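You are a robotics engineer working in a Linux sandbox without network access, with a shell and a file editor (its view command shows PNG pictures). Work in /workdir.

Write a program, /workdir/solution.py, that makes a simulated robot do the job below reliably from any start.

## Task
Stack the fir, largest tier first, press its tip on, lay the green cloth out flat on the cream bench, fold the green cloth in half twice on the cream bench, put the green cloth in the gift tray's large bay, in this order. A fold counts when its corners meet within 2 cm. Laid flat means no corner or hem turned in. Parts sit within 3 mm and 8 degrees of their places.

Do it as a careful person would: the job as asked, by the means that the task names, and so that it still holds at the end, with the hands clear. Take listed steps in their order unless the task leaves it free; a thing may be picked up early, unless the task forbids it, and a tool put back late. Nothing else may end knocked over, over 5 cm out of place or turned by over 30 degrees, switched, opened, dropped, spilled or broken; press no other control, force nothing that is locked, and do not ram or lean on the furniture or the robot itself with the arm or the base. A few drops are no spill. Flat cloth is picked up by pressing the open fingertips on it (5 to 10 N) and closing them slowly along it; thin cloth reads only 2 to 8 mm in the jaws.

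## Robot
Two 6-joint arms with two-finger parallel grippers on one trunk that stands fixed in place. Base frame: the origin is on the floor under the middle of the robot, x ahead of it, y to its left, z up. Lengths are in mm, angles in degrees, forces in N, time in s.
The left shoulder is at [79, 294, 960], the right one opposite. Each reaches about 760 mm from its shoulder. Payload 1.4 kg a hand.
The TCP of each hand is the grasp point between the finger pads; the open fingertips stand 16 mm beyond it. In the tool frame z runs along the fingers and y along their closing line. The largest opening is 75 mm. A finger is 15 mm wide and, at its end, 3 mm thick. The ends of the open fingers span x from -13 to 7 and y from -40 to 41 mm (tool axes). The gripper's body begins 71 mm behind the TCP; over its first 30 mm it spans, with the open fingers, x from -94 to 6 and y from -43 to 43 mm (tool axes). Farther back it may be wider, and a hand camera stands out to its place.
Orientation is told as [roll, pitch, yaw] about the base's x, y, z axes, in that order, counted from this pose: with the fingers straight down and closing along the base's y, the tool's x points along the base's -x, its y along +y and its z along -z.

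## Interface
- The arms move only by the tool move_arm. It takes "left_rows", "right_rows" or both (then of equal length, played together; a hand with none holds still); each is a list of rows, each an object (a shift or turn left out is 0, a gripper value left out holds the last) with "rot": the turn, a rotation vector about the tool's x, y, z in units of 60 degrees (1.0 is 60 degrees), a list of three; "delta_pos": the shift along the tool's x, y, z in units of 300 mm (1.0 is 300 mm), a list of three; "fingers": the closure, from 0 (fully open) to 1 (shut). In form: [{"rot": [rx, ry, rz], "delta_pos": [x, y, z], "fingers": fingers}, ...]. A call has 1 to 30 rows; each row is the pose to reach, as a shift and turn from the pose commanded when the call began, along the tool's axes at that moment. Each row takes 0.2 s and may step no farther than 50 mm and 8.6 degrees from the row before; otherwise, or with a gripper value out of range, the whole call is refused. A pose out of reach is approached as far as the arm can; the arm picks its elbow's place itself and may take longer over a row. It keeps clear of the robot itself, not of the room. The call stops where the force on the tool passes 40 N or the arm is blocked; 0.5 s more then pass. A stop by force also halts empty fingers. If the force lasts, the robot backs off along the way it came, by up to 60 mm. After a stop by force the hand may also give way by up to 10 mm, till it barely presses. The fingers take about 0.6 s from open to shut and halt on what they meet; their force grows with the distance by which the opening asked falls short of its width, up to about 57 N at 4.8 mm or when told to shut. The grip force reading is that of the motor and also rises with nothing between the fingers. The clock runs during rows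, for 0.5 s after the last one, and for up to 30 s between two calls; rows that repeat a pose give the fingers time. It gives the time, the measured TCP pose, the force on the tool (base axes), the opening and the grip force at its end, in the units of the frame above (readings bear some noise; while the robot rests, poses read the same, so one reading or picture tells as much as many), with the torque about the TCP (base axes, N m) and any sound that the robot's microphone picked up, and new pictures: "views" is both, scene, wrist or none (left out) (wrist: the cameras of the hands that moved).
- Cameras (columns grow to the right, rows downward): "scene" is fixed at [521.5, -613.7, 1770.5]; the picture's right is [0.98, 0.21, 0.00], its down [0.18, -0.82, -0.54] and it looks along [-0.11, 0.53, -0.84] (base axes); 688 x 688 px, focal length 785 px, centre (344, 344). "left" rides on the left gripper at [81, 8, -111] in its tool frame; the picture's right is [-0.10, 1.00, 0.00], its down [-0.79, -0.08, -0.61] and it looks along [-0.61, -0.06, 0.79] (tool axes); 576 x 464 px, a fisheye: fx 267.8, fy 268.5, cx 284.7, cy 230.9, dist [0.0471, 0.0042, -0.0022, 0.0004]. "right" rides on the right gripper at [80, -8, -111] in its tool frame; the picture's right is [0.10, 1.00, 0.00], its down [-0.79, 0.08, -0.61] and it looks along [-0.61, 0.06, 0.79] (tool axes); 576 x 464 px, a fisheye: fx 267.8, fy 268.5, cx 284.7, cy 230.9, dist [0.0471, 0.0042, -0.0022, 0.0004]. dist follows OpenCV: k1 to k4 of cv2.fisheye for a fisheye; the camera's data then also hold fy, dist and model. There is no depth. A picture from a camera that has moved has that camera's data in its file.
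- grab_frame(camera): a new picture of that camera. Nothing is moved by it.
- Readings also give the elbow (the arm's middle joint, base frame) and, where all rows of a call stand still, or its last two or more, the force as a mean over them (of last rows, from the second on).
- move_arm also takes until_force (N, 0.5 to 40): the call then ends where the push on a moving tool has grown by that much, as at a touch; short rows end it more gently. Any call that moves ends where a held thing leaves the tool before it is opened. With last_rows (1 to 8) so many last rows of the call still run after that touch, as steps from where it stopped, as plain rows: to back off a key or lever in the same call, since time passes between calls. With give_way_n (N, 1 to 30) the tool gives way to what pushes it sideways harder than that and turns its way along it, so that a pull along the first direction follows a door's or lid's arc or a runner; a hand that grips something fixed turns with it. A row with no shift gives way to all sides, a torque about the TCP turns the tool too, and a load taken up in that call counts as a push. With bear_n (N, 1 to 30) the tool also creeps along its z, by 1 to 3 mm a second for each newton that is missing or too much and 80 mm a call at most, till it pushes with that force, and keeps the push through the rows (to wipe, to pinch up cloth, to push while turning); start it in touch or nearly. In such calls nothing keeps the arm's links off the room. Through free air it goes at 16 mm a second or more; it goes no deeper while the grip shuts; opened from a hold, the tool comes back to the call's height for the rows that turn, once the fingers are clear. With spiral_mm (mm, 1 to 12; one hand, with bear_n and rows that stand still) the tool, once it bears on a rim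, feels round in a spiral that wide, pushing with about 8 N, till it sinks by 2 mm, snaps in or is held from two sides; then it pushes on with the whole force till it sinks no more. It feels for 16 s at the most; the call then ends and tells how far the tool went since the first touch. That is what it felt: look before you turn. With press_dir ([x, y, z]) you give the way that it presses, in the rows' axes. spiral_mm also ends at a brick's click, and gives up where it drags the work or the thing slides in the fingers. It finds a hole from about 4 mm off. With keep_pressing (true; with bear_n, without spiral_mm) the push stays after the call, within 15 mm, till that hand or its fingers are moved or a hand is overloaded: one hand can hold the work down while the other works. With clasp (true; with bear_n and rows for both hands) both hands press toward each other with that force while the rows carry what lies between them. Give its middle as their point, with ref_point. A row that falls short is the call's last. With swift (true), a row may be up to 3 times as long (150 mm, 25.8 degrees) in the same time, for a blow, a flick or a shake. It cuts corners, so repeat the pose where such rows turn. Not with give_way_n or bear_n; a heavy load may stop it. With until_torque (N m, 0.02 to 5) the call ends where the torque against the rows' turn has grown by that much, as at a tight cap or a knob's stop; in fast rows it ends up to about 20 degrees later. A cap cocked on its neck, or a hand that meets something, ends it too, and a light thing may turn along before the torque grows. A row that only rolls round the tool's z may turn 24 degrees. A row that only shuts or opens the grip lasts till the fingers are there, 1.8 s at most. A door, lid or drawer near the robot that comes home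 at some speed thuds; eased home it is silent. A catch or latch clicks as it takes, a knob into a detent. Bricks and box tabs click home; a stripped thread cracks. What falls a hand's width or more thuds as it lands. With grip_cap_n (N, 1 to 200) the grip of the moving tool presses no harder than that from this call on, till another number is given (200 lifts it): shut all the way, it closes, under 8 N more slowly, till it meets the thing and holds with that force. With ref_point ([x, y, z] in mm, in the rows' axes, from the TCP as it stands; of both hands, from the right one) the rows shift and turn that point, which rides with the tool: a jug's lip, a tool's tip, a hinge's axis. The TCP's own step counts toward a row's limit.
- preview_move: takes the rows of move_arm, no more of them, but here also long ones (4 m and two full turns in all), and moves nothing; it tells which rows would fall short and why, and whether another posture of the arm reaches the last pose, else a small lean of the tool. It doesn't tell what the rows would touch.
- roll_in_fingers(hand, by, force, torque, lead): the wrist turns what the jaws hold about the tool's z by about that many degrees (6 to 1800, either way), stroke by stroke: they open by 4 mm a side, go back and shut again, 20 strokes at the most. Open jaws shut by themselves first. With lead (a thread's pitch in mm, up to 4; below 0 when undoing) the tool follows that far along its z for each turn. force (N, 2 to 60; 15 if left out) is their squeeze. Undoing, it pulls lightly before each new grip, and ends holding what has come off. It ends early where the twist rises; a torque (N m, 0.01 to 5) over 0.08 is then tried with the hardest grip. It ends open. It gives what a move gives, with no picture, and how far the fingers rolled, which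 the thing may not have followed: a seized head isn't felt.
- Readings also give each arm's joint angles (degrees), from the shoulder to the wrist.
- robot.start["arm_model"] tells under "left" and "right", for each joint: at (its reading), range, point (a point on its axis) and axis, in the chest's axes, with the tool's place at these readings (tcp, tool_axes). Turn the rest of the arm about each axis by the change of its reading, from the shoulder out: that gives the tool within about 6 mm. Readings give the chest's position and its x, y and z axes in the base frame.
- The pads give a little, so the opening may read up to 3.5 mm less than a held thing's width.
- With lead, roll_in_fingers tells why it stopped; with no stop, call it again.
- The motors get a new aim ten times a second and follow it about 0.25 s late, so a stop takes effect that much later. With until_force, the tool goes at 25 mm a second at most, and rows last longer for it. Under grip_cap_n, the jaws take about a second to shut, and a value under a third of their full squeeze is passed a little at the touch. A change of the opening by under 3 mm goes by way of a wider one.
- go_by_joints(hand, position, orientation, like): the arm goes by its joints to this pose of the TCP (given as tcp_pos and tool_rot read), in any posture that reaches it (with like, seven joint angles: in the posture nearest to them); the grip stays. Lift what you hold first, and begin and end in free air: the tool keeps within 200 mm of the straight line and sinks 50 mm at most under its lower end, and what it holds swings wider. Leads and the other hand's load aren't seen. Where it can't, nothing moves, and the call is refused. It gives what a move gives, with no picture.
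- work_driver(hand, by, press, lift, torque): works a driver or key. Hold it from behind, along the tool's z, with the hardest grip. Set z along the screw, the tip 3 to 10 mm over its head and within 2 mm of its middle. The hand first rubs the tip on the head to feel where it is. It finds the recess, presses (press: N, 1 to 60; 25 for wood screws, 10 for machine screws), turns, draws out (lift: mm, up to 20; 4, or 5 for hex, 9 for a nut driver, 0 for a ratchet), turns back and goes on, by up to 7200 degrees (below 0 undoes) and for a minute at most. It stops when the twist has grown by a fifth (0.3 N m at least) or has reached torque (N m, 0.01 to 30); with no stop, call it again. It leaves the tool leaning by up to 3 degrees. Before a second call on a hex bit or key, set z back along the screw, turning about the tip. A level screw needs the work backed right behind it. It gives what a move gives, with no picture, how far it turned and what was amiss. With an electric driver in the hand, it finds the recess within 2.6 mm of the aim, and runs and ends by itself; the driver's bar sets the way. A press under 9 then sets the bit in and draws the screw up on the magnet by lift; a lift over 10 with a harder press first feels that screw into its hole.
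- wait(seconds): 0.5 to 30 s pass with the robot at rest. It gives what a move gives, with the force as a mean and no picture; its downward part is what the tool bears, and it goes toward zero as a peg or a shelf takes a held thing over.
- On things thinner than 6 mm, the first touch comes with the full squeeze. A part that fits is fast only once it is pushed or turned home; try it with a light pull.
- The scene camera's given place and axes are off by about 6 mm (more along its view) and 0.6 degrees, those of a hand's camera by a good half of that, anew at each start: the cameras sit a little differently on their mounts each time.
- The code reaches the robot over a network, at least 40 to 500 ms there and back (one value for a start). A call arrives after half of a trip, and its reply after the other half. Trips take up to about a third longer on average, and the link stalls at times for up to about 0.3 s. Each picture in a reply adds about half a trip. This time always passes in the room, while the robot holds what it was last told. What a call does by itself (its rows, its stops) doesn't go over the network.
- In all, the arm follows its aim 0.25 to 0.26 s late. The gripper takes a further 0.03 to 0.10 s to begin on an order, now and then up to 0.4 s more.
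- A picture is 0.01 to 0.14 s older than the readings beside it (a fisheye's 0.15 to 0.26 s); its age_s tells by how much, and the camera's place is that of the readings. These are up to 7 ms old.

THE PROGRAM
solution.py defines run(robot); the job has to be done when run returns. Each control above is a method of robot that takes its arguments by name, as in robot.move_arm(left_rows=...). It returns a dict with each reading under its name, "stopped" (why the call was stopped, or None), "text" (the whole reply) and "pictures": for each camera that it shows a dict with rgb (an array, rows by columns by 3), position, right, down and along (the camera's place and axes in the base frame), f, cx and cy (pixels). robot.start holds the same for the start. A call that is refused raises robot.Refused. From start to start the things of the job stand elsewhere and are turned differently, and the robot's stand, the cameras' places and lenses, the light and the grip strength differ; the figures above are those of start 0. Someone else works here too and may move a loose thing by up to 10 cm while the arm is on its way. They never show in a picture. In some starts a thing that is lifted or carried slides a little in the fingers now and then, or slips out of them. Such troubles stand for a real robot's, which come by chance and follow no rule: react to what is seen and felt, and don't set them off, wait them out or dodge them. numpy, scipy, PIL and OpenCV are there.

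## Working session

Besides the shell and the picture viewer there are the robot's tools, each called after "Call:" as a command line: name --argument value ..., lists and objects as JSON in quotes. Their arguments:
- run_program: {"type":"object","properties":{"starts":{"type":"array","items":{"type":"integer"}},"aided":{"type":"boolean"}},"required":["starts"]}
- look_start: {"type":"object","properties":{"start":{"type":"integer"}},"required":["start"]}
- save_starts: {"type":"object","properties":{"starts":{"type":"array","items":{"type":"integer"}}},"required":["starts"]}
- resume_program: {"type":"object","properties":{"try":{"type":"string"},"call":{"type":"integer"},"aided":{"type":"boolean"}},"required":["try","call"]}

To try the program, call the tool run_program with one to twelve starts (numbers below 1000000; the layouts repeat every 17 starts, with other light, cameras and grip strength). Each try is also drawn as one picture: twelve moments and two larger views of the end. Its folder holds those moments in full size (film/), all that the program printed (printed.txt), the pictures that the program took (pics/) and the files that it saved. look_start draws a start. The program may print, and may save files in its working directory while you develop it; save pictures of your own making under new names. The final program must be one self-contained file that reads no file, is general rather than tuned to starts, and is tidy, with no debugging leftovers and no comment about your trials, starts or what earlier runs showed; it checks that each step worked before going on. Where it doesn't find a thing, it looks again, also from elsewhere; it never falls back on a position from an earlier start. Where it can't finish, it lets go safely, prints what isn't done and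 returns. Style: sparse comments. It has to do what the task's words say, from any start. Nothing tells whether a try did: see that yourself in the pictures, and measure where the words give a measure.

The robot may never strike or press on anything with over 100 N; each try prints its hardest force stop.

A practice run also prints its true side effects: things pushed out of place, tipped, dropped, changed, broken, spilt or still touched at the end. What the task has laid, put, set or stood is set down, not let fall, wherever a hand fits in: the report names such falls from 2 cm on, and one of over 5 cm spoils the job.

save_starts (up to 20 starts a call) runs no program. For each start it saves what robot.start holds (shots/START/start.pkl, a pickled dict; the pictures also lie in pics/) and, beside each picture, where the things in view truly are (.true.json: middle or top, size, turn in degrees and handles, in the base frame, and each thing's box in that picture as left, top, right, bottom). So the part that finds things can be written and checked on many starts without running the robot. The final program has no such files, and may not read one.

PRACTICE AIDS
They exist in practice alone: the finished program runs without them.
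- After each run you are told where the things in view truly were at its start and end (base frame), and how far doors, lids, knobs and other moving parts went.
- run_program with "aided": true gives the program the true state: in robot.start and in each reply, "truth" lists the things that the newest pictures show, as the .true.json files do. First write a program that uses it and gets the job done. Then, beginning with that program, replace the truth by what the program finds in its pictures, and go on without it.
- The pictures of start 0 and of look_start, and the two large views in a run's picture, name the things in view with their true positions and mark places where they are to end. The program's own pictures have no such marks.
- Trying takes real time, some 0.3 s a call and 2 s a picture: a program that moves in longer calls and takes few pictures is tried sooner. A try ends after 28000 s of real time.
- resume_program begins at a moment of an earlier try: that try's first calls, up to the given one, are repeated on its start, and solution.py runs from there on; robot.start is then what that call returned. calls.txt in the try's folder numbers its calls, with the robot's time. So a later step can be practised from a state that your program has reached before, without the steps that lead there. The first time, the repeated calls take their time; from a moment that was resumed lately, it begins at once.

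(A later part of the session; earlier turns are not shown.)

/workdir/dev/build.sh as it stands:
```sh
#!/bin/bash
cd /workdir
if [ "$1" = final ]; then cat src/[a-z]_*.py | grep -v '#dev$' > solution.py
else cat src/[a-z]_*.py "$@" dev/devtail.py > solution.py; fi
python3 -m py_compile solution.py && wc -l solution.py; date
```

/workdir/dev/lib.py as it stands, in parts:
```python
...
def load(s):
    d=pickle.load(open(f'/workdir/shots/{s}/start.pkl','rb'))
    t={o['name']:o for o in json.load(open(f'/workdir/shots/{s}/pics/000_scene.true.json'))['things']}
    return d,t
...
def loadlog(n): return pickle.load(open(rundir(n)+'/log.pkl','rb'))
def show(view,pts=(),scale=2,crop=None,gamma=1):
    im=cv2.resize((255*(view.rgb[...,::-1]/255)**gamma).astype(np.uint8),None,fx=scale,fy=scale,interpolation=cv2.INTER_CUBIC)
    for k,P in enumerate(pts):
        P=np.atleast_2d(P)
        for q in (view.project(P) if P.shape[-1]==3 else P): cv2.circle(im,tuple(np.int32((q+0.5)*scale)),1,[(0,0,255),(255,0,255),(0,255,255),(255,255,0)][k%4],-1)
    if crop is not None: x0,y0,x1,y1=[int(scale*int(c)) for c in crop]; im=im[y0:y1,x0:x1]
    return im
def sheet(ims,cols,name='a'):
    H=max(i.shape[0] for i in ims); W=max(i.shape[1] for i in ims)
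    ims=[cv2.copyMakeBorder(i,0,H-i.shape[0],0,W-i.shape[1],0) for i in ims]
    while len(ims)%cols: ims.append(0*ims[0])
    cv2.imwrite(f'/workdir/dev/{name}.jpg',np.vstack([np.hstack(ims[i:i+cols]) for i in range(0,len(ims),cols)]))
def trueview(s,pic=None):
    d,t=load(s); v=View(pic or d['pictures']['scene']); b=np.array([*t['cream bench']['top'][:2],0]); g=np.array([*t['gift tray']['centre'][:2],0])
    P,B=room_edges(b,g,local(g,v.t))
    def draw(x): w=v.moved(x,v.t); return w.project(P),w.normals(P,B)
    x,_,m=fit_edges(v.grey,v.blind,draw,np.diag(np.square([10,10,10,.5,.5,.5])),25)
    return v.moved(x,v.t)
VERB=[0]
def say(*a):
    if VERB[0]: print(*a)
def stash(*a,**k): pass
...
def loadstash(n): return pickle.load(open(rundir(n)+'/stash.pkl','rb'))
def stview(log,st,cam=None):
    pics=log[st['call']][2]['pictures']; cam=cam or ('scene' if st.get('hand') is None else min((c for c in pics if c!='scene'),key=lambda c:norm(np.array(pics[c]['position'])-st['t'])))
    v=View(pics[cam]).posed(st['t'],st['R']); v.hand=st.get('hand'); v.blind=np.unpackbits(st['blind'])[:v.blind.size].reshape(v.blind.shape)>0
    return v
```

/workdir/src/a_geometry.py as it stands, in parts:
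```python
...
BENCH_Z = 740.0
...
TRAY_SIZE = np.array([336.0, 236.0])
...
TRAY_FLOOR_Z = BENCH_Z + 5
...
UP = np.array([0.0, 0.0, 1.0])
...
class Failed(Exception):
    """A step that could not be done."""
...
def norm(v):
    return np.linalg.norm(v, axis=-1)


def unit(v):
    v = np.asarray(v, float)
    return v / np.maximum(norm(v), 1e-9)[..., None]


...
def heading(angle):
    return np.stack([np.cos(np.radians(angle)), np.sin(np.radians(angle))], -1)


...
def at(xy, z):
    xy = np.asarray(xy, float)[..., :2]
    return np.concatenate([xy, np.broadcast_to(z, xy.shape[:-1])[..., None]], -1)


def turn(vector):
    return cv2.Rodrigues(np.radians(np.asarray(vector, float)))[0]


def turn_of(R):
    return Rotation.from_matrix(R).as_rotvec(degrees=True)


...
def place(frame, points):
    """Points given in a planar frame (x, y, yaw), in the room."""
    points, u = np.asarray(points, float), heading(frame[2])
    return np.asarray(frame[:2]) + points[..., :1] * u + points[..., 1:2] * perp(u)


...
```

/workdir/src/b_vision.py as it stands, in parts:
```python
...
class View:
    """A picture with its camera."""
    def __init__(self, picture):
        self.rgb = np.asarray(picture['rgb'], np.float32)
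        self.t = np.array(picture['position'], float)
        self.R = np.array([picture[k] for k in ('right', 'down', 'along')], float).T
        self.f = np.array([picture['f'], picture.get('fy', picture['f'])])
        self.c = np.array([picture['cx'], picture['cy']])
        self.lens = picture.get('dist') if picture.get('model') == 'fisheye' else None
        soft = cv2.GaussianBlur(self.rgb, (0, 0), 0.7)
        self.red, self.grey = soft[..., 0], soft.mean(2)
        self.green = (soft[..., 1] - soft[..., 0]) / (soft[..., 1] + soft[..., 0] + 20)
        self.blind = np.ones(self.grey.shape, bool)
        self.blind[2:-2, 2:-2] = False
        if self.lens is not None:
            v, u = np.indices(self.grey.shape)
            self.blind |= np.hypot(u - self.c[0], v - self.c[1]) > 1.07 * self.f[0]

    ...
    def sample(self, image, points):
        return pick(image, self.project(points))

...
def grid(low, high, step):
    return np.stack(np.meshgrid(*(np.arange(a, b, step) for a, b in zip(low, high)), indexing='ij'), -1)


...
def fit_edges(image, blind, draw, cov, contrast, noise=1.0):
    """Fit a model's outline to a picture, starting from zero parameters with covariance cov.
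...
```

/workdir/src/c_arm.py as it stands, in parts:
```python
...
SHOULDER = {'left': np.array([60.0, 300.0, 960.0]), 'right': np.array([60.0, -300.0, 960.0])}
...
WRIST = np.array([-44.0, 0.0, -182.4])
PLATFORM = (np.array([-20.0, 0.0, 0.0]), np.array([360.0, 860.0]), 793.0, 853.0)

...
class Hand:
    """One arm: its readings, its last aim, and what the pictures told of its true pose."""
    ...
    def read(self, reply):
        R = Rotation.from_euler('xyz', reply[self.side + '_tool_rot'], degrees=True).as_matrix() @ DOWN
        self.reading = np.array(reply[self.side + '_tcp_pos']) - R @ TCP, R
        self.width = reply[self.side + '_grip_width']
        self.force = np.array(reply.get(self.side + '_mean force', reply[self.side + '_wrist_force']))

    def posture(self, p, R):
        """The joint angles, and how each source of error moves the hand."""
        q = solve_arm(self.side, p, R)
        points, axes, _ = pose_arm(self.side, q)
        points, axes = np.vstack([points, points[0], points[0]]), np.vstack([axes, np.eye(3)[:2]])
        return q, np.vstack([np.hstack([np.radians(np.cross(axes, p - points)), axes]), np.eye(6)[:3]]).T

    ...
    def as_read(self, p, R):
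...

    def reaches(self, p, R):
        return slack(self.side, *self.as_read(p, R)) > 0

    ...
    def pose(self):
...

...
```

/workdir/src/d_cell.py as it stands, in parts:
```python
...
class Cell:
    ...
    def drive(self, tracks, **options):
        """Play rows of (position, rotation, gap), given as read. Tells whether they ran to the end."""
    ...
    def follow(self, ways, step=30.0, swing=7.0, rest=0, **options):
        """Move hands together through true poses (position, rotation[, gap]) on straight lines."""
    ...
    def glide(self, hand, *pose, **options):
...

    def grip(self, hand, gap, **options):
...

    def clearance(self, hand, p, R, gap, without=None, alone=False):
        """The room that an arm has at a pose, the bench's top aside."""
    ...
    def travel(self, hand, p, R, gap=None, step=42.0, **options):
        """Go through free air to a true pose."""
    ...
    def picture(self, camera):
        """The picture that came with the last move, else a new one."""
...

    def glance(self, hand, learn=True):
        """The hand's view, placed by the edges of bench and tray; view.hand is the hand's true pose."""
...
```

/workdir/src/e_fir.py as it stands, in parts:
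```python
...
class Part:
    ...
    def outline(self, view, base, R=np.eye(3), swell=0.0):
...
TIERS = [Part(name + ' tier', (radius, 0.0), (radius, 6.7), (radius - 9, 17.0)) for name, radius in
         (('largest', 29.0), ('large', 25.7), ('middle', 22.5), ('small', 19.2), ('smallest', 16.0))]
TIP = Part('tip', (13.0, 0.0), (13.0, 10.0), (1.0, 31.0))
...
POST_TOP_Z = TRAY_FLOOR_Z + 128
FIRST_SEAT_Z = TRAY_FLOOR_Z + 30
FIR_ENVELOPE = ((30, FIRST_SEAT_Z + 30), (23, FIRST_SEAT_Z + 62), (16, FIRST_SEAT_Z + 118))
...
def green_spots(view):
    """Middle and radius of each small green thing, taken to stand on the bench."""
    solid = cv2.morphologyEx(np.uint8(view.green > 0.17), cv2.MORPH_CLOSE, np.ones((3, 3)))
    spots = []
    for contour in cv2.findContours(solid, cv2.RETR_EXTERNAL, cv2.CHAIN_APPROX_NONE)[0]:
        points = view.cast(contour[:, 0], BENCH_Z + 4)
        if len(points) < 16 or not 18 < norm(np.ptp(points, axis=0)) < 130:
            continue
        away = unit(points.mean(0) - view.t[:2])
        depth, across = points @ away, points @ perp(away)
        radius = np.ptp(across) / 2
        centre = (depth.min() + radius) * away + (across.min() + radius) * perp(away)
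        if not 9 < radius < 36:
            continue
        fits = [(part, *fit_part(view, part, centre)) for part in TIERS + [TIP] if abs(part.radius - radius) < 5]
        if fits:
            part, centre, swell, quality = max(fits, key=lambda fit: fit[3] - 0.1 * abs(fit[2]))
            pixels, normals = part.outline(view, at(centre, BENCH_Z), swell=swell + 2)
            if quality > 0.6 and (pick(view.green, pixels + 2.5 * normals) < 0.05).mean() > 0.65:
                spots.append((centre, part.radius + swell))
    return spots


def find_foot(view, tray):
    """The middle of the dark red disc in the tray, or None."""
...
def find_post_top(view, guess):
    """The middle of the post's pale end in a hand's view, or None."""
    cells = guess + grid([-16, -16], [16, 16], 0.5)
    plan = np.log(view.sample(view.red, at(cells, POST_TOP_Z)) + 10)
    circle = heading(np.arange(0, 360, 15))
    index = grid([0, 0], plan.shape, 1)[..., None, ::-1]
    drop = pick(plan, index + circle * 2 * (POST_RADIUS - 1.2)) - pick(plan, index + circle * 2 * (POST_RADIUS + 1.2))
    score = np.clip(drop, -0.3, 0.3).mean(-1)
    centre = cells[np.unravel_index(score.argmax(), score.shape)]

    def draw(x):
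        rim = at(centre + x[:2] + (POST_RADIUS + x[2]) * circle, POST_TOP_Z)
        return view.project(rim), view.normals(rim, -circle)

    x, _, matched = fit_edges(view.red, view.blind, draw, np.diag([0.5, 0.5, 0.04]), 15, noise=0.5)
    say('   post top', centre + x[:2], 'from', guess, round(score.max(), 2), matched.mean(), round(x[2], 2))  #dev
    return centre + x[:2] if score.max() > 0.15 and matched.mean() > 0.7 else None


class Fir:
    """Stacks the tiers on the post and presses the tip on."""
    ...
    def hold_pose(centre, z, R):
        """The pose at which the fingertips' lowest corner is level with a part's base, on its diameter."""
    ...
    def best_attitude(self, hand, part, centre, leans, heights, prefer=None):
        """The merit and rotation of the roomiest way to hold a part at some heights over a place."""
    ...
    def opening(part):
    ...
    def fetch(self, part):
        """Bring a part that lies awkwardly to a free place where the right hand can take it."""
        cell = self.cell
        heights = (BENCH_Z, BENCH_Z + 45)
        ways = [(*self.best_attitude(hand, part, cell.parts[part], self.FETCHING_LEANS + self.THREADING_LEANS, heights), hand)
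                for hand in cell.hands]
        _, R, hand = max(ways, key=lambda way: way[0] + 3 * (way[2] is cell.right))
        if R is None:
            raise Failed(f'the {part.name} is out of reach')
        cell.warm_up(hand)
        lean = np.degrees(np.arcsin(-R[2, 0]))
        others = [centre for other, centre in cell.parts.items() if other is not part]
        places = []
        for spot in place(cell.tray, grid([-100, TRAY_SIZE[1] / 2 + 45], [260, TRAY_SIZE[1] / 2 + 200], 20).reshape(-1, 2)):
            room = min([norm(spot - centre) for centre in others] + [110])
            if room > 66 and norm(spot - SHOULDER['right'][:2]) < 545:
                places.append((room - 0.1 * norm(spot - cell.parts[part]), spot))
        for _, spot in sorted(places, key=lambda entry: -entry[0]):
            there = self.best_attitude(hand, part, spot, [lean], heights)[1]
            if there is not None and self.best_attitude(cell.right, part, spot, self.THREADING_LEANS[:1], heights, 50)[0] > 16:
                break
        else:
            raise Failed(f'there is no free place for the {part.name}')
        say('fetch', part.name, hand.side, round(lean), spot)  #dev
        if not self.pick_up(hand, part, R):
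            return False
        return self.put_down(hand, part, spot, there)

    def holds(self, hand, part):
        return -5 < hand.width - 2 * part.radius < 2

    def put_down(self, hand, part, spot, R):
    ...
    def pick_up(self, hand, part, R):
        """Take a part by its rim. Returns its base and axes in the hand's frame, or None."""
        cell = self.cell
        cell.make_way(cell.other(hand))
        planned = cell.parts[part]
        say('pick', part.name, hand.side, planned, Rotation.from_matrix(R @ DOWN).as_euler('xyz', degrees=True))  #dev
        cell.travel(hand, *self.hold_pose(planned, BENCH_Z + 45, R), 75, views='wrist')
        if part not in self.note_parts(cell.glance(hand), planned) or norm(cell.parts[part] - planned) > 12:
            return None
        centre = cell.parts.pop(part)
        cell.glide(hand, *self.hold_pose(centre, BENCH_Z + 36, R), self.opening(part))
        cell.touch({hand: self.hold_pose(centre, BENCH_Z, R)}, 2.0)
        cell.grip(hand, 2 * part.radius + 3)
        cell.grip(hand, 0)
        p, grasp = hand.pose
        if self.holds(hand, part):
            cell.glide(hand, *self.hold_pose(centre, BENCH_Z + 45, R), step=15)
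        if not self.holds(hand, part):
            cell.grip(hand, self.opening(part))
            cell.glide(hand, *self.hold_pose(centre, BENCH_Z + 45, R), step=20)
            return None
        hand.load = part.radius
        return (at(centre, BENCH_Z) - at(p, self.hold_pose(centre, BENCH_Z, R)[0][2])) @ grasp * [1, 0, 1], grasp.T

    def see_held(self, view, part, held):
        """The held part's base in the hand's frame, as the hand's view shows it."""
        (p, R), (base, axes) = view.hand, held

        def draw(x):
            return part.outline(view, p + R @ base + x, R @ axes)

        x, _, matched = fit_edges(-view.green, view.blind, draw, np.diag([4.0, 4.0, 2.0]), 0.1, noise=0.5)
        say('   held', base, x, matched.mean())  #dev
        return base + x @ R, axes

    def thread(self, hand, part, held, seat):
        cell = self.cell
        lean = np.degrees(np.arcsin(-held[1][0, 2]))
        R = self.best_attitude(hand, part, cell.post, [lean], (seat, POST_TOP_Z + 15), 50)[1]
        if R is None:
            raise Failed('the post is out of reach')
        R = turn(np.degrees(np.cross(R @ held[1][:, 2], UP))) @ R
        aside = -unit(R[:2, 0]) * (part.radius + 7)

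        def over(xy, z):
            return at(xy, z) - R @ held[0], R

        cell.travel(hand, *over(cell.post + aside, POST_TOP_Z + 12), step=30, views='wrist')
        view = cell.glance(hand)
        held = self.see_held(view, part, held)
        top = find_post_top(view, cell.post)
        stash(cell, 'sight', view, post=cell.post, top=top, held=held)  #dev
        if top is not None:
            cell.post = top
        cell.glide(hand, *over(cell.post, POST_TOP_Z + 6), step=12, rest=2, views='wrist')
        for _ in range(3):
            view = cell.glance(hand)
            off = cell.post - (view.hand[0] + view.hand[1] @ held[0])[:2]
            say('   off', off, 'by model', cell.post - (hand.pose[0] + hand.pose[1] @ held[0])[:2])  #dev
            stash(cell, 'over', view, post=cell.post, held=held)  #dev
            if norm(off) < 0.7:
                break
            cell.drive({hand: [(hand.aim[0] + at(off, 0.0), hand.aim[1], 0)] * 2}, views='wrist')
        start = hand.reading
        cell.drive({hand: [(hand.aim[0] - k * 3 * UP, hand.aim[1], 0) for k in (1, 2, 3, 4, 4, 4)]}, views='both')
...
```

```bash
cd /workdir
python3 - <<'E'
p='src/c_arm.py'; s=open(p).read()
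s=s.replace("""PLATFORM =""","""STIFFNESS = np.array([250.0, 250.0, 250.0, 15.0, 12.0, 10.0]) * 1000  # N mm a radian
PLATFORM =""")
s=s.replace("""    def reaches(self""","""    def pushing(self, p, R, force):
        \"\"\"The pose to aim at so that the soft joints press down with a force at this one.\"\"\"
        J = self.posture(*self.as_read(p, R))[1][:, :6]
        twist = J @ np.degrees(np.degrees(-force * J[2]) / STIFFNESS)
        return p + twist[:3], turn(twist[3:]) @ R

    def reaches(self""")
open(p,'w').write(s)
p='src/e_fir.py'; s=open(p).read()
s=s.replace("FIRST_SEAT_Z = TRAY_FLOOR_Z + 30","FIRST_SEAT_Z = TRAY_FLOOR_Z + 35")
s=s.replace("""        centre = cell.parts.pop(part)
""","""        centre = cell.parts[part]
        if cell.clearance(hand, *self.hold_pose(centre, BENCH_Z, R), self.opening(part), centre) < 0:
            return None
        del cell.parts[part]
""")
s=s.replace("""        cell.grip(hand, 2 * part.radius + 3)
        cell.grip(hand, 0)
""","""        cell.drive({hand: [(*hand.aim, gap) for gap in (2 * part.radius + 3, 0, 0)]})
""")
i=s.index("    def see_held(")
s=s[:i]+'''    def see_held(self, view, part, held):
        """The held part's base in the hand's frame as the hand's view shows it, or None."""
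        (p, R), (base, axes) = view.hand, held

        def draw(x):
            return part.outline(view, p + R @ base + at(x, 0.0), R @ axes, x[2])

        x, _, matched = fit_edges(view.red, view.blind, draw, np.diag([6.0, 6.0, 0.3]), 12, noise=0.5)
        say('   held', base, x, round(matched.mean(), 2))  #dev
        return base + at(x, 0.0) @ R if matched.mean() > 0.5 else None

    def sight(self, hand, part, held, R):
        """Look at the post's end and the held part in one picture. Returns the part's base, or None."""
        cell = self.cell
        for aside in (48, 60, 40):
            spot = cell.post - aside * unit(R[:2, 0])
            cell.travel(hand, at(spot, POST_TOP_Z + 14) - R @ held[0], R, step=30, views='wrist')
            if not self.holds(hand, part):
                return None
            view = cell.glance(hand)
            base, top = self.see_held(view, part, held), find_post_top(view, cell.post)
            stash(cell, 'sight', view, post=cell.post, top=top, held=held, base=base, part=part.name)  #dev
            if top is None:
                foot = find_foot(view, cell.tray)
                cell.post = cell.post if foot is None else foot
            else:
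                cell.post = top
                if base is not None:
                    return base
        return None

    def thread(self, hand, part, held, seat):
        """Slide a held part down the post and let go of it on its seat."""
        cell = self.cell
        lean = np.degrees(np.arcsin(-held[1][0, 2]))
        R = self.best_attitude(hand, part, cell.post, [lean], (seat, POST_TOP_Z + 15), 50)[1]
        if R is None:
            raise Failed('the post is out of reach')
        R = turn(np.degrees(np.cross(R @ held[1][:, 2], UP))) @ R

        def over(z):
            return at(cell.post, z) - R @ base, R

        def height():
            p, now = hand.pose
            return (p + now @ base)[2]

        for attempt in range(5):
            base = self.sight(hand, part, held, R)
            if base is None:
                break
            cell.follow({hand: [over(POST_TOP_Z + 12), over(POST_TOP_Z + 6)]}, step=14, rest=2, views='wrist')
            cell.glance(hand)
            nudge = 1.5 * heading(120 * attempt) * (attempt > 1)
            for _ in range(5):
                off = cell.post + nudge - (hand.pose[0] + hand.pose[1] @ base)[:2]
                say('   off', off)  #dev
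                if norm(off) < 0.6:
                    break
                cell.drive({hand: [(hand.aim[0] + at(0.8 * off, 0.0), hand.aim[1], 0)]})
            drop = height() - POST_TOP_Z + 6
            cell.drive({hand: [(hand.aim[0] - k * drop * UP, hand.aim[1], 0) for k in (0.25, 0.5, 0.75, 1, 1, 1)]})
            if self.press_home(hand, over(seat), height) if part is TIP else self.slide_down(hand, over, height, seat):
                cell.glide(hand, *over(height()))
                cell.grip(hand, self.opening(part))
                hand.load = 0.0
                cell.glide(hand, *over(POST_TOP_Z + 35), step=25)
                return True
            cell.glide(hand, *over(POST_TOP_Z + 14), step=10)
        if self.holds(hand, part):
            self.put_down(hand, part, *self.free_place(hand, part, lean, cell.post))
        hand.load = 0.0
        return False

    def slide_down(self, hand, over, height, seat):
        for z in (POST_TOP_Z - 12, seat - 3, seat - 8):
            self.cell.glide(hand, *over(z), step=10, rest=2)
            if not self.holds(hand, TIERS[round((seat - FIRST_SEAT_Z) / 17)]) or height() > POST_TOP_Z - 7:
                return False
            if height() < seat + 6 and hand.reading[0][2] - hand.aim[0][2] > 2:
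                break
        return height() < seat + 8

    def press_home(self, hand, pose, height):
        for force in (6, 11, 16):
            self.cell.glide(hand, *hand.pushing(*pose, force), step=3, rest=2)
            if 'snap' in self.cell.reply.get('heard', ''):
                return True
            if height() > POST_TOP_Z + 1 and force > 10:
                break
        return False


'''
a=s.index("        lean = np.degrees(np.arcsin(-R[2, 0]))\n        others"); b=s.index("    def holds(")
s=s[:a]+'''        spot, there = self.free_place(hand, part, np.degrees(np.arcsin(-R[2, 0])), cell.parts[part])
        say('fetch', part.name, hand.side, spot)  #dev
        return self.pick_up(hand, part, R) and self.put_down(hand, part, spot, there)

    def free_place(self, hand, part, lean, near):
        """A roomy place beside the tray, and the rotation with which the hand sets a part there."""
        cell, heights = self.cell, (BENCH_Z, BENCH_Z + 45)
        others = [centre for other, centre in cell.parts.items() if other is not part]
        places = []
        for spot in place(cell.tray, grid([-100, TRAY_SIZE[1] / 2 + 45], [260, TRAY_SIZE[1] / 2 + 200], 20).reshape(-1, 2)):
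            room = min([norm(spot - centre) for centre in others] + [110])
            if room > 66 and norm(spot - SHOULDER['right'][:2]) < 545:
                places.append((room - 0.1 * norm(spot - near), spot))
        for _, spot in sorted(places, key=lambda entry: -entry[0]):
            R = self.best_attitude(hand, part, spot, [lean], heights)[1]
            if R is not None and self.best_attitude(cell.right, part, spot, self.THREADING_LEANS[:1], heights, 50)[0] > 16:
                return spot, R
        raise Failed(f'there is no free place for the {part.name}')

'''+s[b:]
open(p,'w').write(s)
E
cd dev; cat > t2.py <<'E'
from lib import *
for s in (3,15,16,13,9):
    d,t=load(s); v=trueview(s)
    print(s,[(np.round(c).tolist(),round(r,1),np.round(np.percentile(v.sample(v.green,at(c+0.6*r*heading(np.arange(0,360,30)),750.)),[25,75]),2).tolist()) for c,r in green_spots(v)],t['fir tip']['centre'])
log=loadlog(6); parts=iter(TIERS+[TIP]); VERB[0]=1
for st in loadstash(6):
    if st['tag']=='sight': Fir(None).see_held(stview(log,st),next(parts),(np.array([-5,0,0.]),st['held'][1]))
h=Hand('right',log[107][2]); p,R=h.pushing(*h.reading,10); print(p-h.reading[0],turn_of(R@h.reading[1].T))
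E
python3 t2.py
```

```text
3 [([584.0, -224.0], np.float64(18.8), [0.32, 0.4]), ([463.0, -201.0], np.float64(12.1), [0.29, 0.36]), ([564.0, -146.0], np.float64(25.4), [0.33, 0.39]), ([686.0, -129.0], np.float64(15.5), [0.32, 0.41]), ([433.0, -135.0], np.float64(28.7), [0.31, 0.35]), ([327.0, -131.0], np.float64(22.1), [0.27, 0.39]), ([741.0, 97.0], np.float64(7.9), [0.18, 0.24]), ([340.0, 159.0], np.float64(12.2), [0.1, 0.23])] [463.0, -201.0, 755.0]
15 [([401.0, -58.0], np.float64(28.7), [0.33, 0.35]), ([550.0, 19.0], np.float64(18.7), [0.31, 0.36]), ([650.0, 45.0], np.float64(25.4), [0.33, 0.37]), ([311.0, -33.0], np.float64(22.0), [0.32, 0.36]), ([448.0, 35.0], np.float64(15.2), [0.32, 0.36]), ([568.0, 107.0], np.float64(13.6), [0.06, 0.18])] [616.0, -72.0, 755.0]
16 [([427.0, -70.0], np.float64(15.5), [0.3, 0.39]), ([505.0, -102.0], np.float64(25.5), [0.37, 0.38]), ([334.0, -61.0], np.float64(18.8), [0.34, 0.39]), ([243.0, -81.0], np.float64(22.1), [0.36, 0.42]), ([330.0, -146.0], np.float64(28.6), [0.38, 0.39])] [202.0, -183.0, 755.0]
13 [([480.0, 6.0], np.float64(15.3), [0.32, 0.4]), ([263.0, -10.0], np.float64(21.9), [0.35, 0.42]), ([352.0, -42.0], np.float64(18.6), [0.33, 0.39]), ([541.0, -80.0], np.float64(25.3), [0.38, 0.39]), ([333.0, -123.0], np.float64(28.5), [0.37, 0.39])] [393.0, -120.0, 755.0]
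9 [([274.0, -113.0], np.float64(28.8), [0.31, 0.37]), ([372.0, -99.0], np.float64(15.5), [0.3, 0.35]), ([568.0, -84.0], np.float64(25.5), [0.36, 0.38]), ([453.0, -53.0], np.float64(18.8), [0.34, 0.38]), ([453.0, 3.0], np.float64(12.2), [0.27, 0.35]), ([230.0, 69.0], np.float64(21.4), [0.35, 0.38]), ([407.0, 140.0], np.float64(9.0), [0.17, 0.21])] [452.0, 3.0, 755.0]
   held [-5.  0.  0.] [-0.4 -1.9 -0.4] 0.69
   held [-5.  0.  0.] [-1.  -3.  -0.3] 0.61
   held [-5.  0.  0.] [-1.1 -3.7 -0.4] 0.69
   held [-5.  0.  0.] [-0.6 -2.  -0.5] 0.67
   held [-5.  0.  0.] [-1.2 -2.1 -0.7] 0.69
   held [-5.  0.  0.] [-1.7 -2.1 -1. ] 0.58
[  1.3  14.7 -14.2] [ 4.4  0.1 -0.9]
```

```bash
cd /workdir; python3 - <<'E'
p='src/b_vision.py'; s=open(p).read()
s=s.replace("self.red, self.grey = soft[..., 0], soft.mean(2)","self.red, self.grey = 2 * soft[..., 0] - soft[..., 1], soft.mean(2)")
open(p,'w').write(s)
p='src/e_fir.py'; s=open(p).read()
s=s.replace("if quality > 0.6 and (pick","if quality > 0.45 and view.sample(view.green, at(centre + 0.7 * part.radius * normals, BENCH_Z + 10)).mean() > 0.25 \\\n                    and (pick")
s=s.replace("np.log(view.sample(view.red, at(cells, POST_TOP_Z)) + 10)","np.log(np.maximum(view.sample(view.red, at(cells, POST_TOP_Z)), 0) + 30)")
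open(p,'w').write(s)
E
cd dev; python3 t2.py | cut -c1-700; cd ..; dev/build.sh
```

```text
3 [([584.0, -224.0], np.float64(18.7), [0.32, 0.39]), ([463.0, -201.0], np.float64(12.0), [0.3, 0.36]), ([564.0, -146.0], np.float64(25.3), [0.33, 0.39]), ([686.0, -129.0], np.float64(15.3), [0.32, 0.41]), ([433.0, -135.0], np.float64(28.6), [0.31, 0.34]), ([327.0, -131.0], np.float64(21.9), [0.27, 0.39])] [463.0, -201.0, 755.0]
15 [([401.0, -58.0], np.float64(28.6), [0.33, 0.35]), ([550.0, 20.0], np.float64(18.6), [0.31, 0.36]), ([650.0, 45.0], np.float64(25.3), [0.33, 0.37]), ([311.0, -33.0], np.float64(22.0), [0.32, 0.36]), ([448.0, 35.0], np.float64(15.1), [0.32, 0.36])] [616.0, -72.0, 755.0]
16 [([427.0, -70.0], np.float64(15.4), [0.3, 0.39]), ([505.0, -102.0], np.float64(25.4), [0.37, 0.38]), ([334.0, -61.0], np.float64(18.7), [0.34, 0.39]), ([243.0, -81.0], np.float64(21.9), [0.36, 0.42]), ([330.0, -146.0], np.float64(28.5), [0.38, 0.39])] [202.0, -183.0, 755.0]
13 [([480.0, 6.0], np.float64(15.2), [0.32, 0.4]), ([262.0, -10.0], np.float64(21.7), [0.35, 0.42]), ([352.0, -42.0], np.float64(18.4), [0.33, 0.39]), ([541.0, -80.0], np.float64(25.1), [0.38, 0.39]), ([333.0, -123.0], np.float64(28.3), [0.38, 0.39])] [393.0, -120.0, 755.0]
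9 [([274.0, -113.0], np.float64(28.7), [0.31, 0.37]), ([372.0, -99.0], np.float64(15.5), [0.3, 0.35]), ([568.0, -84.0], np.float64(25.4), [0.36, 0.38]), ([453.0, -53.0], np.float64(18.8), [0.34, 0.38]), ([453.0, 3.0], np.float64(12.2), [0.27, 0.35]), ([229.0, 70.0], np.float64(21.7), [0.34, 0.39])] [452.0, 3.0, 755.0]
   held [-5.  0.  0.] [-0.3 -2.1 -0.3] 0.89
   held [-5.  0.  0.] [-1.2 -2.9 -0.4] 0.89
   held [-5.  0.  0.] [-1.2 -3.6 -0.5] 0.92
   held [-5.  0.  0.] [-0.7 -1.9 -0.6] 0.83
   held [-5.  0.  0.] [-1.3 -2.  -0.7] 0.94
   held [-5.  0.  0.] [-1.4 -2.1 -0.9] 0.67
[  1.3  14.7 -14.2] [ 4.4  0.1 -0.9]
1129 solution.py
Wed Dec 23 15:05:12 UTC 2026
```

Call:
run_program --starts '[7,15,16]' --aided true

```text
start 7: the program ran to its end; ended at 81 s after 29 calls; force stops 0; side effects: none; picture: runs/007_start7/film.png
truly, at the start (base frame, mm): largest fir tier middle [641.0, -30.0, 748.0], turned -56.0 degrees; large fir tier middle [544.0, 17.0, 748.0], turned 99.0 degrees; middle fir tier middle [354.0, -75.0, 748.0], turned 154.0 degrees; small fir tier middle [446.0, 55.0, 748.0], turned 50.0 degrees; smallest fir tier middle [513.0, -57.0, 748.0], turned 66.0 degrees; fir tip middle [325.0, 54.0, 755.0], turned -18.0 degrees; green cloth middle [519.0, 316.0, 742.0], its own corners [[353.0, 448.0, 741.0], [595.0, 290.0, 742.0], [705.0, 203.0, 741.0], [567.0, 345.0, 741.0]], 65% lying open; cream bench top [557.0, 55.0, 740.0], turned -90.0 degrees; gift tray's large bay top [532.0, -240.0, 745.0], turned -90.0 degrees; fir tree foot middle [367.0, -190.0, 809.0], turned -90.0 degrees; gift tray middle [482.0, -240.0, 755.0], turned -90.0 degrees
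truly, at the end (base frame, mm): largest fir tier middle [641.0, -30.0, 748.0], turned -56.0 degrees; large fir tier middle [544.0, 17.0, 748.0], turned 99.0 degrees; middle fir tier middle [354.0, -75.0, 748.0], turned 154.0 degrees; small fir tier middle [446.0, 55.0, 748.0], turned 50.0 degrees; smallest fir tier middle [513.0, -57.0, 748.0], turned 66.0 degrees; fir tip middle [325.0, 54.0, 755.0], turned -18.0 degrees; green cloth middle [519.0, 316.0, 742.0], its own corners [[353.0, 448.0, 741.0], [595.0, 290.0, 742.0], [705.0, 203.0, 741.0], [567.0, 345.0, 741.0]], 65% lying open; cream bench top [557.0, 55.0, 740.0], turned -90.0 degrees; gift tray's large bay top [532.0, -240.0, 745.0], turned -90.0 degrees; fir tree foot middle [367.0, -190.0, 809.0], turned -90.0 degrees; gift tray middle [482.0, -240.0, 755.0], turned -90.0 degrees
File "solution.py", line 1124, in run
    _run(spy)
    ~~~~^^^^^
  File "solution.py", line 1091, in run
    Fir(cell).build()
    ~~~~~~~~~~~~~~~^^
  File "solution.py", line 855, in build
    raise Failed(f'the {part.name} is not on the fir')
<run_path>.Failed: the largest tier is not on the fir

start 15: the program ran to its end; ended at 82 s after 29 calls; force stops 0; side effects: none; picture: runs/007_start15/film.png
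truly, at the start (base frame, mm): largest fir tier middle [401.0, -59.0, 748.0], turned -110.0 degrees; large fir tier middle [649.0, 43.0, 748.0], turned -144.0 degrees; middle fir tier middle [311.0, -34.0, 748.0], turned 90.0 degrees; small fir tier middle [550.0, 18.0, 748.0], turned -8.0 degrees; smallest fir tier middle [448.0, 33.0, 748.0], turned 122.0 degrees; fir tip middle [616.0, -72.0, 755.0], turned -136.0 degrees; green cloth middle [543.0, 252.0, 742.0], its own corners [[352.0, 344.0, 741.0], [623.0, 245.0, 742.0], [750.0, 185.0, 741.0], [583.0, 292.0, 741.0]], 65% lying open; cream bench top [557.0, 55.0, 740.0], turned -90.0 degrees; gift tray's large bay top [532.0, -240.0, 745.0], turned -90.0 degrees; fir tree foot middle [367.0, -190.0, 809.0], turned -90.0 degrees; gift tray middle [482.0, -240.0, 755.0], turned -90.0 degrees
truly, at the end (base frame, mm): largest fir tier middle [401.0, -59.0, 748.0], turned -110.0 degrees; large fir tier middle [649.0, 43.0, 748.0], turned -144.0 degrees; middle fir tier middle [311.0, -34.0, 748.0], turned 90.0 degrees; small fir tier middle [550.0, 18.0, 748.0], turned -8.0 degrees; smallest fir tier middle [448.0, 33.0, 748.0], turned 122.0 degrees; fir tip middle [616.0, -72.0, 755.0], turned -136.0 degrees; green cloth middle [543.0, 252.0, 742.0], its own corners [[352.0, 344.0, 741.0], [623.0, 245.0, 742.0], [750.0, 185.0, 741.0], [583.0, 292.0, 741.0]], 65% lying open; cream bench top [557.0, 55.0, 740.0], turned -90.0 degrees; gift tray's large bay top [532.0, -240.0, 745.0], turned -90.0 degrees; fir tree foot middle [367.0, -190.0, 809.0], turned -90.0 degrees; gift tray middle [482.0, -240.0, 755.0], turned -90.0 degrees
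File "solution.py", line 1124, in run
    _run(spy)
    ~~~~^^^^^
  File "solution.py", line 1091, in run
    Fir(cell).build()
    ~~~~~~~~~~~~~~~^^
  File "solution.py", line 855, in build
    raise Failed(f'the {part.name} is not on the fir')
<run_path>.Failed: the largest tier is not on the fir

start 16: the program ran to its end; ended at 88 s after 29 calls; force stops 0; side effects: none; picture: runs/007_start16/film.png
truly, at the start (base frame, mm): largest fir tier middle [330.0, -145.0, 748.0], turned 59.0 degrees; large fir tier middle [505.0, -100.0, 748.0], turned -123.0 degrees; middle fir tier middle [244.0, -79.0, 748.0], turned -62.0 degrees; small fir tier middle [335.0, -59.0, 748.0], turned 7.0 degrees; smallest fir tier middle [427.0, -69.0, 748.0], turned -146.0 degrees; fir tip middle [202.0, -183.0, 755.0], turned -64.0 degrees; green cloth middle [446.0, 168.0, 742.0], its own corners [[269.0, 287.0, 741.0], [523.0, 149.0, 742.0], [640.0, 70.0, 741.0], [491.0, 201.0, 741.0]], 64% lying open; cream bench top [457.0, -45.0, 740.0], turned -90.0 degrees; gift tray's large bay top [432.0, -340.0, 745.0], turned -90.0 degrees; fir tree foot middle [267.0, -290.0, 809.0], turned -90.0 degrees; gift tray middle [382.0, -340.0, 755.0], turned -90.0 degrees
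truly, at the end (base frame, mm): largest fir tier middle [330.0, -145.0, 748.0], turned 59.0 degrees; large fir tier middle [505.0, -100.0, 748.0], turned -123.0 degrees; middle fir tier middle [244.0, -79.0, 748.0], turned -62.0 degrees; small fir tier middle [335.0, -59.0, 748.0], turned 7.0 degrees; smallest fir tier middle [427.0, -69.0, 748.0], turned -146.0 degrees; fir tip middle [202.0, -183.0, 755.0], turned -64.0 degrees; green cloth middle [446.0, 168.0, 742.0], its own corners [[269.0, 287.0, 741.0], [523.0, 149.0, 742.0], [640.0, 70.0, 741.0], [491.0, 201.0, 741.0]], 64% lying open; cream bench top [457.0, -45.0, 740.0], turned -90.0 degrees; gift tray's large bay top [432.0, -340.0, 745.0], turned -90.0 degrees; gift tray middle [382.0, -340.0, 755.0], turned -90.0 degrees; fir tree foot middle [267.0, -290.0, 809.0], turned -90.0 degrees
File "solution.py", line 1124, in run
    _run(spy)
    ~~~~^^^^^
  File "solution.py", line 1091, in run
    Fir(cell).build()
    ~~~~~~~~~~~~~~~^^
  File "solution.py", line 855, in build
    raise Failed(f'the {part.name} is not on the fir')
<run_path>.Failed: the largest tier is not on the fir
```

```bash
cd /workdir; for d in $(ls -d runs/* | tail -3); do echo $d; grep -E "^(pick|fetch|Trace|cpu)|heard|stopped|lack" $d/say.txt | cut -c1-200; done
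```

```text
runs/007_start15
pick largest tier right [410.2 -59.7] [0. 21. 104.5]
   route lack -0.4
pick largest tier right [410.3 -59.7] [0. 21. 104.5]
pick largest tier right [410.2 -59.7] [0. 21. 104.5]
pick largest tier right [410.2 -59.7] [0. 21. 104.5]
pick largest tier right [410.2 -59.7] [-0. 21. 104.5]
pick largest tier right [410.2 -59.7] [-0. 21. 104.5]
pick largest tier right [410.3 -59.7] [0. 21. 104.5]
pick largest tier right [410.2 -59.7] [-0. 21. 104.5]
Traceback (most recent call last):
cpu 13.144602183
runs/007_start16
pick largest tier right [333.4 -146.8] [-0. 21. 89.3]
pick largest tier right [333.4 -146.8] [-0. 21. 89.3]
pick largest tier right [333.4 -146.8] [-0. 21. 89.3]
pick largest tier right [333.4 -146.8] [0. 21. 89.3]
pick largest tier right [333.4 -146.8] [0. 21. 89.3]
pick largest tier right [333.4 -146.8] [0. 21. 89.3]
pick largest tier right [333.4 -146.8] [0. 21. 89.3]
pick largest tier right [333.4 -146.8] [0. 21. 89.3]
Traceback (most recent call last):
cpu 21.12632189
runs/007_start7
fetch largest tier right [457.5 -40.8]
pick largest tier right [656.4 -32.6] [0. -46. -5.8]
fetch largest tier right [457.5 -40.8]
pick largest tier right [656.5 -32.6] [-0. -46. -5.9]
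fetch largest tier right [457.5 -40.8]
pick largest tier right [656.5 -32.6] [-0. -46. -5.9]
fetch largest tier right [457.5 -40.8]
pick largest tier right [656.5 -32.6] [0. -46. -5.9]
fetch largest tier right [457.5 -40.8]
pick largest tier right [656.4 -32.6] [0. -46. -5.8]
fetch largest tier right [457.5 -40.8]
pick largest tier right [656.4 -32.6] [-0. -46. -5.8]
fetch largest tier right [457.5 -40.8]
pick largest tier right [656.5 -32.6] [0. -46. -5.9]
fetch largest tier right [457.5 -40.8]
pick largest tier right [656.4 -32.6] [-0. -46. -5.9]
Traceback (most recent call last):
cpu 20.708003951000002
```

```bash
cd /workdir; for d in $(ls -d runs/* | tail -3); do echo $d; grep -v "^survey" $d/say.txt | head -13 | cut -c1-220; done
```

```text
runs/007_start15
  . 1 r t 1.9 n 6 [275.9 -300.2 983.3] e [0.9 -0.2 -1.7] F [0.6 0.7 -0.6] w 75.0 
room [567.6 51.9 -0.5] [489.8 -242.4 -0.5]
   spots [([410.2, -59.7], 28.6), ([560.6, 16.5], 18.6), ([660.3, 41.2], 25.3), ([320.8, -34.2], 22.0), ([458.7, 32.4], 15.2)]
  . 3 l t 7.3 n 8 [254.8 391.8 984. ] e [-0.1 1. -1. ] F [0.9 -0.1 0.8] w 75.0 
  . 4 r t 9.3 n 7 [476.9 -196.4 1011.6] e [-0.7 3.6 1.6] F [-2.6 -0.4 -1.4] w 75.0 
   glance right 148 / 155 twist [0. 0. 0. 0. 0. 0.] x [5.3 -3.5 -4.2 1.4 3. -2.6] sd [16.3 17.7 17.4] [1.4 0.7 0.8]
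  . 5 r t 11.4 n 6 [437.4 -140.9 930.2] e [-0.2 -0.9 0.2] F [1.7 1.1 1.1] w 75.0 
   glance right 160 / 163 twist [3.8 -4.6 -3.8 0.9 3.2 -2.6] x [4.4 -1.7 -2.1 -0.3 0.6 -0.2] sd [5.5 4.8 4.8] [0.6 0.4 0.5]
pick largest tier right [410.2 -59.7] [0. 21. 104.5]
  . 6 r t 14.5 n 11 [410.9 -61.4 787. ] e [0.1 0.6 0.2] F [-1.7 -2.7 0.6] w 75.0 
   glance right 57 / 58 twist [8.7 -10.9 -3.9 -0.6 2.6 -3.3] x [2.2 -3.6 -3.6 -0.1 0.2 -0.3] sd [5.6 6.3 5.7] [0.5 0.4 1.6]
   route lack -0.4
  . 7 r t 18.8 n 16 [359.6 -302. 985.1] e [-0.4 -2. 0.1] F [-0.9 1.1 -1. ] w 75.0 
runs/007_start16
  . 1 l t 3.5 n 13 [199.6 468.1 985.8] e [1.4 3.4 0.8] F [0. 0.3 0.8] w 74.9 
  . 2 r t 5.2 n 4 [360.2 -299.8 983.4] e [0.2 0.2 -1.6] F [-1.9 0.3 -0.7] w 74.9 
room [459.5 -44.6 0.5] [387.5 -340.1 0.4]
   spots [([430.2, -70.0], 15.4), ([508.6, -101.2], 25.3), ([337.1, -61.7], 18.6), ([246.2, -82.2], 21.9), ([333.4, -146.8], 28.5), ([206.1, -184.3], 11.9)]
  . 4 r t 11.5 n 4 [372.2 -197.3 1010.8] e [2.7 2.7 0.8] F [-1.2 -0.3 -1.3] w 74.9 
   glance right 160 / 160 twist [0. 0. 0. 0. 0. 0.] x [5.5 4.9 2.4 1.1 -2. -3.2] sd [16.6 16.2 14.6] [1.4 0.6 0.9]
  . 5 r t 14.0 n 6 [329.5 -141.1 929.9] e [0. -1.1 -0.1] F [-2. -0.4 -0.8] w 74.9 
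   glance right 115 / 122 twist [4.2 6. 1.8 1.2 -1.5 -3.2] x [-3.2 -0.3 0.7 -0.4 0. -0.3] sd [4.6 4. 3.4] [0.8 0.6 0.9]
pick largest tier right [333.4 -146.8] [-0. 21. 89.3]
  . 6 r t 17.1 n 9 [332.3 -148.8 788.9] e [-1.1 0.4 2.1] F [-0.2 -0.5 1.5] w 74.9 
   glance right 51 / 61 twist [-0.3 5.8 0.1 0.6 -3.1 -2.8] x [1.4 -3.1 0.9 0.2 -0.3 -0.7] sd [5.4 5.7 4.7] [0.6 0.8 2.6]
   spots [([339.5, -53.9], 19.7), ([202.5, -182.5], 13.1)]
  . 7 r t 21.1 n 13 [361.6 -301.9 983.2] e [1.6 -1.9 -1.8] F [0.4 -0.2 -0.5] w 74.9 
runs/007_start7
  . 1 l t 2.8 n 10 [199.3 467.1 983.3] e [1.1 2.4 -1.7] F [0.4 1.1 0.8] w 75.0 
  . 2 r t 4.9 n 7 [361.5 -300. 985.4] e [1.5 0. 0.4] F [-0.8 0. -1.1] w 75.0 
room [570.2 53.4 0.8] [500.1 -243.2 0.7]
   spots [([460.0, 50.3], 18.6), ([338.8, 48.8], 12.0), ([558.5, 13.3], 25.3), ([656.4, -32.6], 28.6), ([528.6, -61.3], 15.2), ([369.1, -82.1], 21.8)]
  . 4 r t 10.7 n 5 [496.5 -196.5 1013.3] e [16.3 3.5 3.3] F [-4.9 -0.7 -3.2] w 75.0 
   glance right 157 / 160 twist [0. 0. 0. 0. 0. 0.] x [8.5 -7.4 -5.8 -1.8 3.8 0.5] sd [16.2 18. 18.1] [1.3 0.7 0.8]
  . 5 r t 12.9 n 6 [435.1 -141.8 930.8] e [-5.2 -1.9 0.5] F [1.4 0.9 0.2] w 75.0 
   glance right 172 / 176 twist [9. -8.9 -4.4 -2.2 3.2 0.5] x [5.5 -4.7 4. -0.2 0. -0.1] sd [5.7 5. 5. ] [0.5 0.4 0.5]
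fetch largest tier right [457.5 -40.8]
pick largest tier right [656.4 -32.6] [0. -46. -5.8]
  . 6 r t 15.9 n 9 [649.2 -33.1 784.5] e [-8.9 -0.3 -4.4] F [-5.4 -3.4 0.7] w 75.0 
   glance right 73 / 77 twist [14.5 -15.1 -12.4 -3.2 3.4 -0.1] x [1.1 3.4 2.3 0.7 -0.4 0.2] sd [5.9 7. 7.4] [4.1 3. 1.3]
  . 7 r t 19.6 n 13 [358. -301.1 986.5] e [-2. -1.1 1.4] F [1.4 -0.7 1.3] w 75.0 
```

```bash
cd /workdir/dev; sed -i "s|^def rundir.*|def rundir(n): n=str(n).split(':'); return glob.glob(f'/workdir/runs/{int(n[0]):03d}_*'+(f'start{n[1]}' if n[1:] else ''))[0]|" lib.py; cat > t2.py <<'E'
from lib import *
ims=[]
for s in (15,16,7):
    log=loadlog(f'7:{s}'); v=View(log[6][2]['pictures']['right'])
    ims+=[show(v,scale=0.8),cv2.resize(cv2.applyColorMap(np.uint8(np.clip((v.green+0.1)*500,0,255)),cv2.COLORMAP_JET),None,fx=.8,fy=.8)]
sheet(ims[::2]+ims[1::2],3)
print(log[4][2]['text'][:300], log[4][2]['right_joint angles'])
E
python3 t2.py
```

```text
time_s: 10.7
left_tcp_pos: [197.9, 465.1, 999.0]
left_tool_rot: [0.2, -8.1, 49.9]
left_wrist_force: [-0.2, 0.1, -0.4]
left_ft_torque: [0.0, 0.02, -0.01]
left_grip_width: 75.0
left_gripper_force: 0.1
left_joint angles: [-49.9, -10.1, 0.0, 108.6, 73.4, 90.2, 0.0]
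left_elbow: [42.9, 280.0, 1220.1]
righ [13.2, 38.1, 0.0, 41.4, 83.1, 92.7, 12.6]
```

View /workdir/dev/a.jpg

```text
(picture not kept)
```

```bash
cd /workdir; ls runs; sed -n '/^def green_spots/,/^def find_foot/p' src/e_fir.py; tail -8 dev/lib.py
```

```text
002_start0
003_start0
004_start0
005_start0
006_start0
007_start15
007_start16
007_start7
def green_spots(view):
    """Middle and radius of each small green thing, taken to stand on the bench."""
    solid = cv2.morphologyEx(np.uint8(view.green > 0.17), cv2.MORPH_CLOSE, np.ones((3, 3)))
    spots = []
    for contour in cv2.findContours(solid, cv2.RETR_EXTERNAL, cv2.CHAIN_APPROX_NONE)[0]:
        points = view.cast(contour[:, 0], BENCH_Z + 4)
        if len(points) < 16 or not 18 < norm(np.ptp(points, axis=0)) < 130:
            continue
        away = unit(points.mean(0) - view.t[:2])
        depth, across = points @ away, points @ perp(away)
        radius = np.ptp(across) / 2
        centre = (depth.min() + radius) * away + (across.min() + radius) * perp(away)
        if not 9 < radius < 36:
            continue
        fits = [(part, *fit_part(view, part, centre)) for part in TIERS + [TIP] if abs(part.radius - radius) < 5]
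        if fits:
            part, centre, swell, quality = max(fits, key=lambda fit: fit[3] - 0.1 * abs(fit[2]))
            pixels, normals = part.outline(view, at(centre, BENCH_Z), swell=swell + 2)
            if quality > 0.45 and view.sample(view.green, at(centre + 0.7 * part.radius * normals, BENCH_Z + 10)).mean() > 0.25 \
                    and (pick(view.green, pixels + 2.5 * normals) < 0.05).mean() > 0.65:
                spots.append((centre, part.radius + swell))
    return spots


def find_foot(view, tray):
    if VERB[0]: print(*a)
def stash(*a,**k): pass
def trace(*a): pass
def loadstash(n): return pickle.load(open(rundir(n)+'/stash.pkl','rb'))
def stview(log,st,cam=None):
    pics=log[st['call']][2]['pictures']; cam=cam or ('scene' if st.get('hand') is None else min((c for c in pics if c!='scene'),key=lambda c:norm(np.array(pics[c]['position'])-st['t'])))
    v=View(pics[cam]).posed(st['t'],st['R']); v.hand=st.get('hand'); v.blind=np.unpackbits(st['blind'])[:v.blind.size].reshape(v.blind.shape)>0
    return v
```

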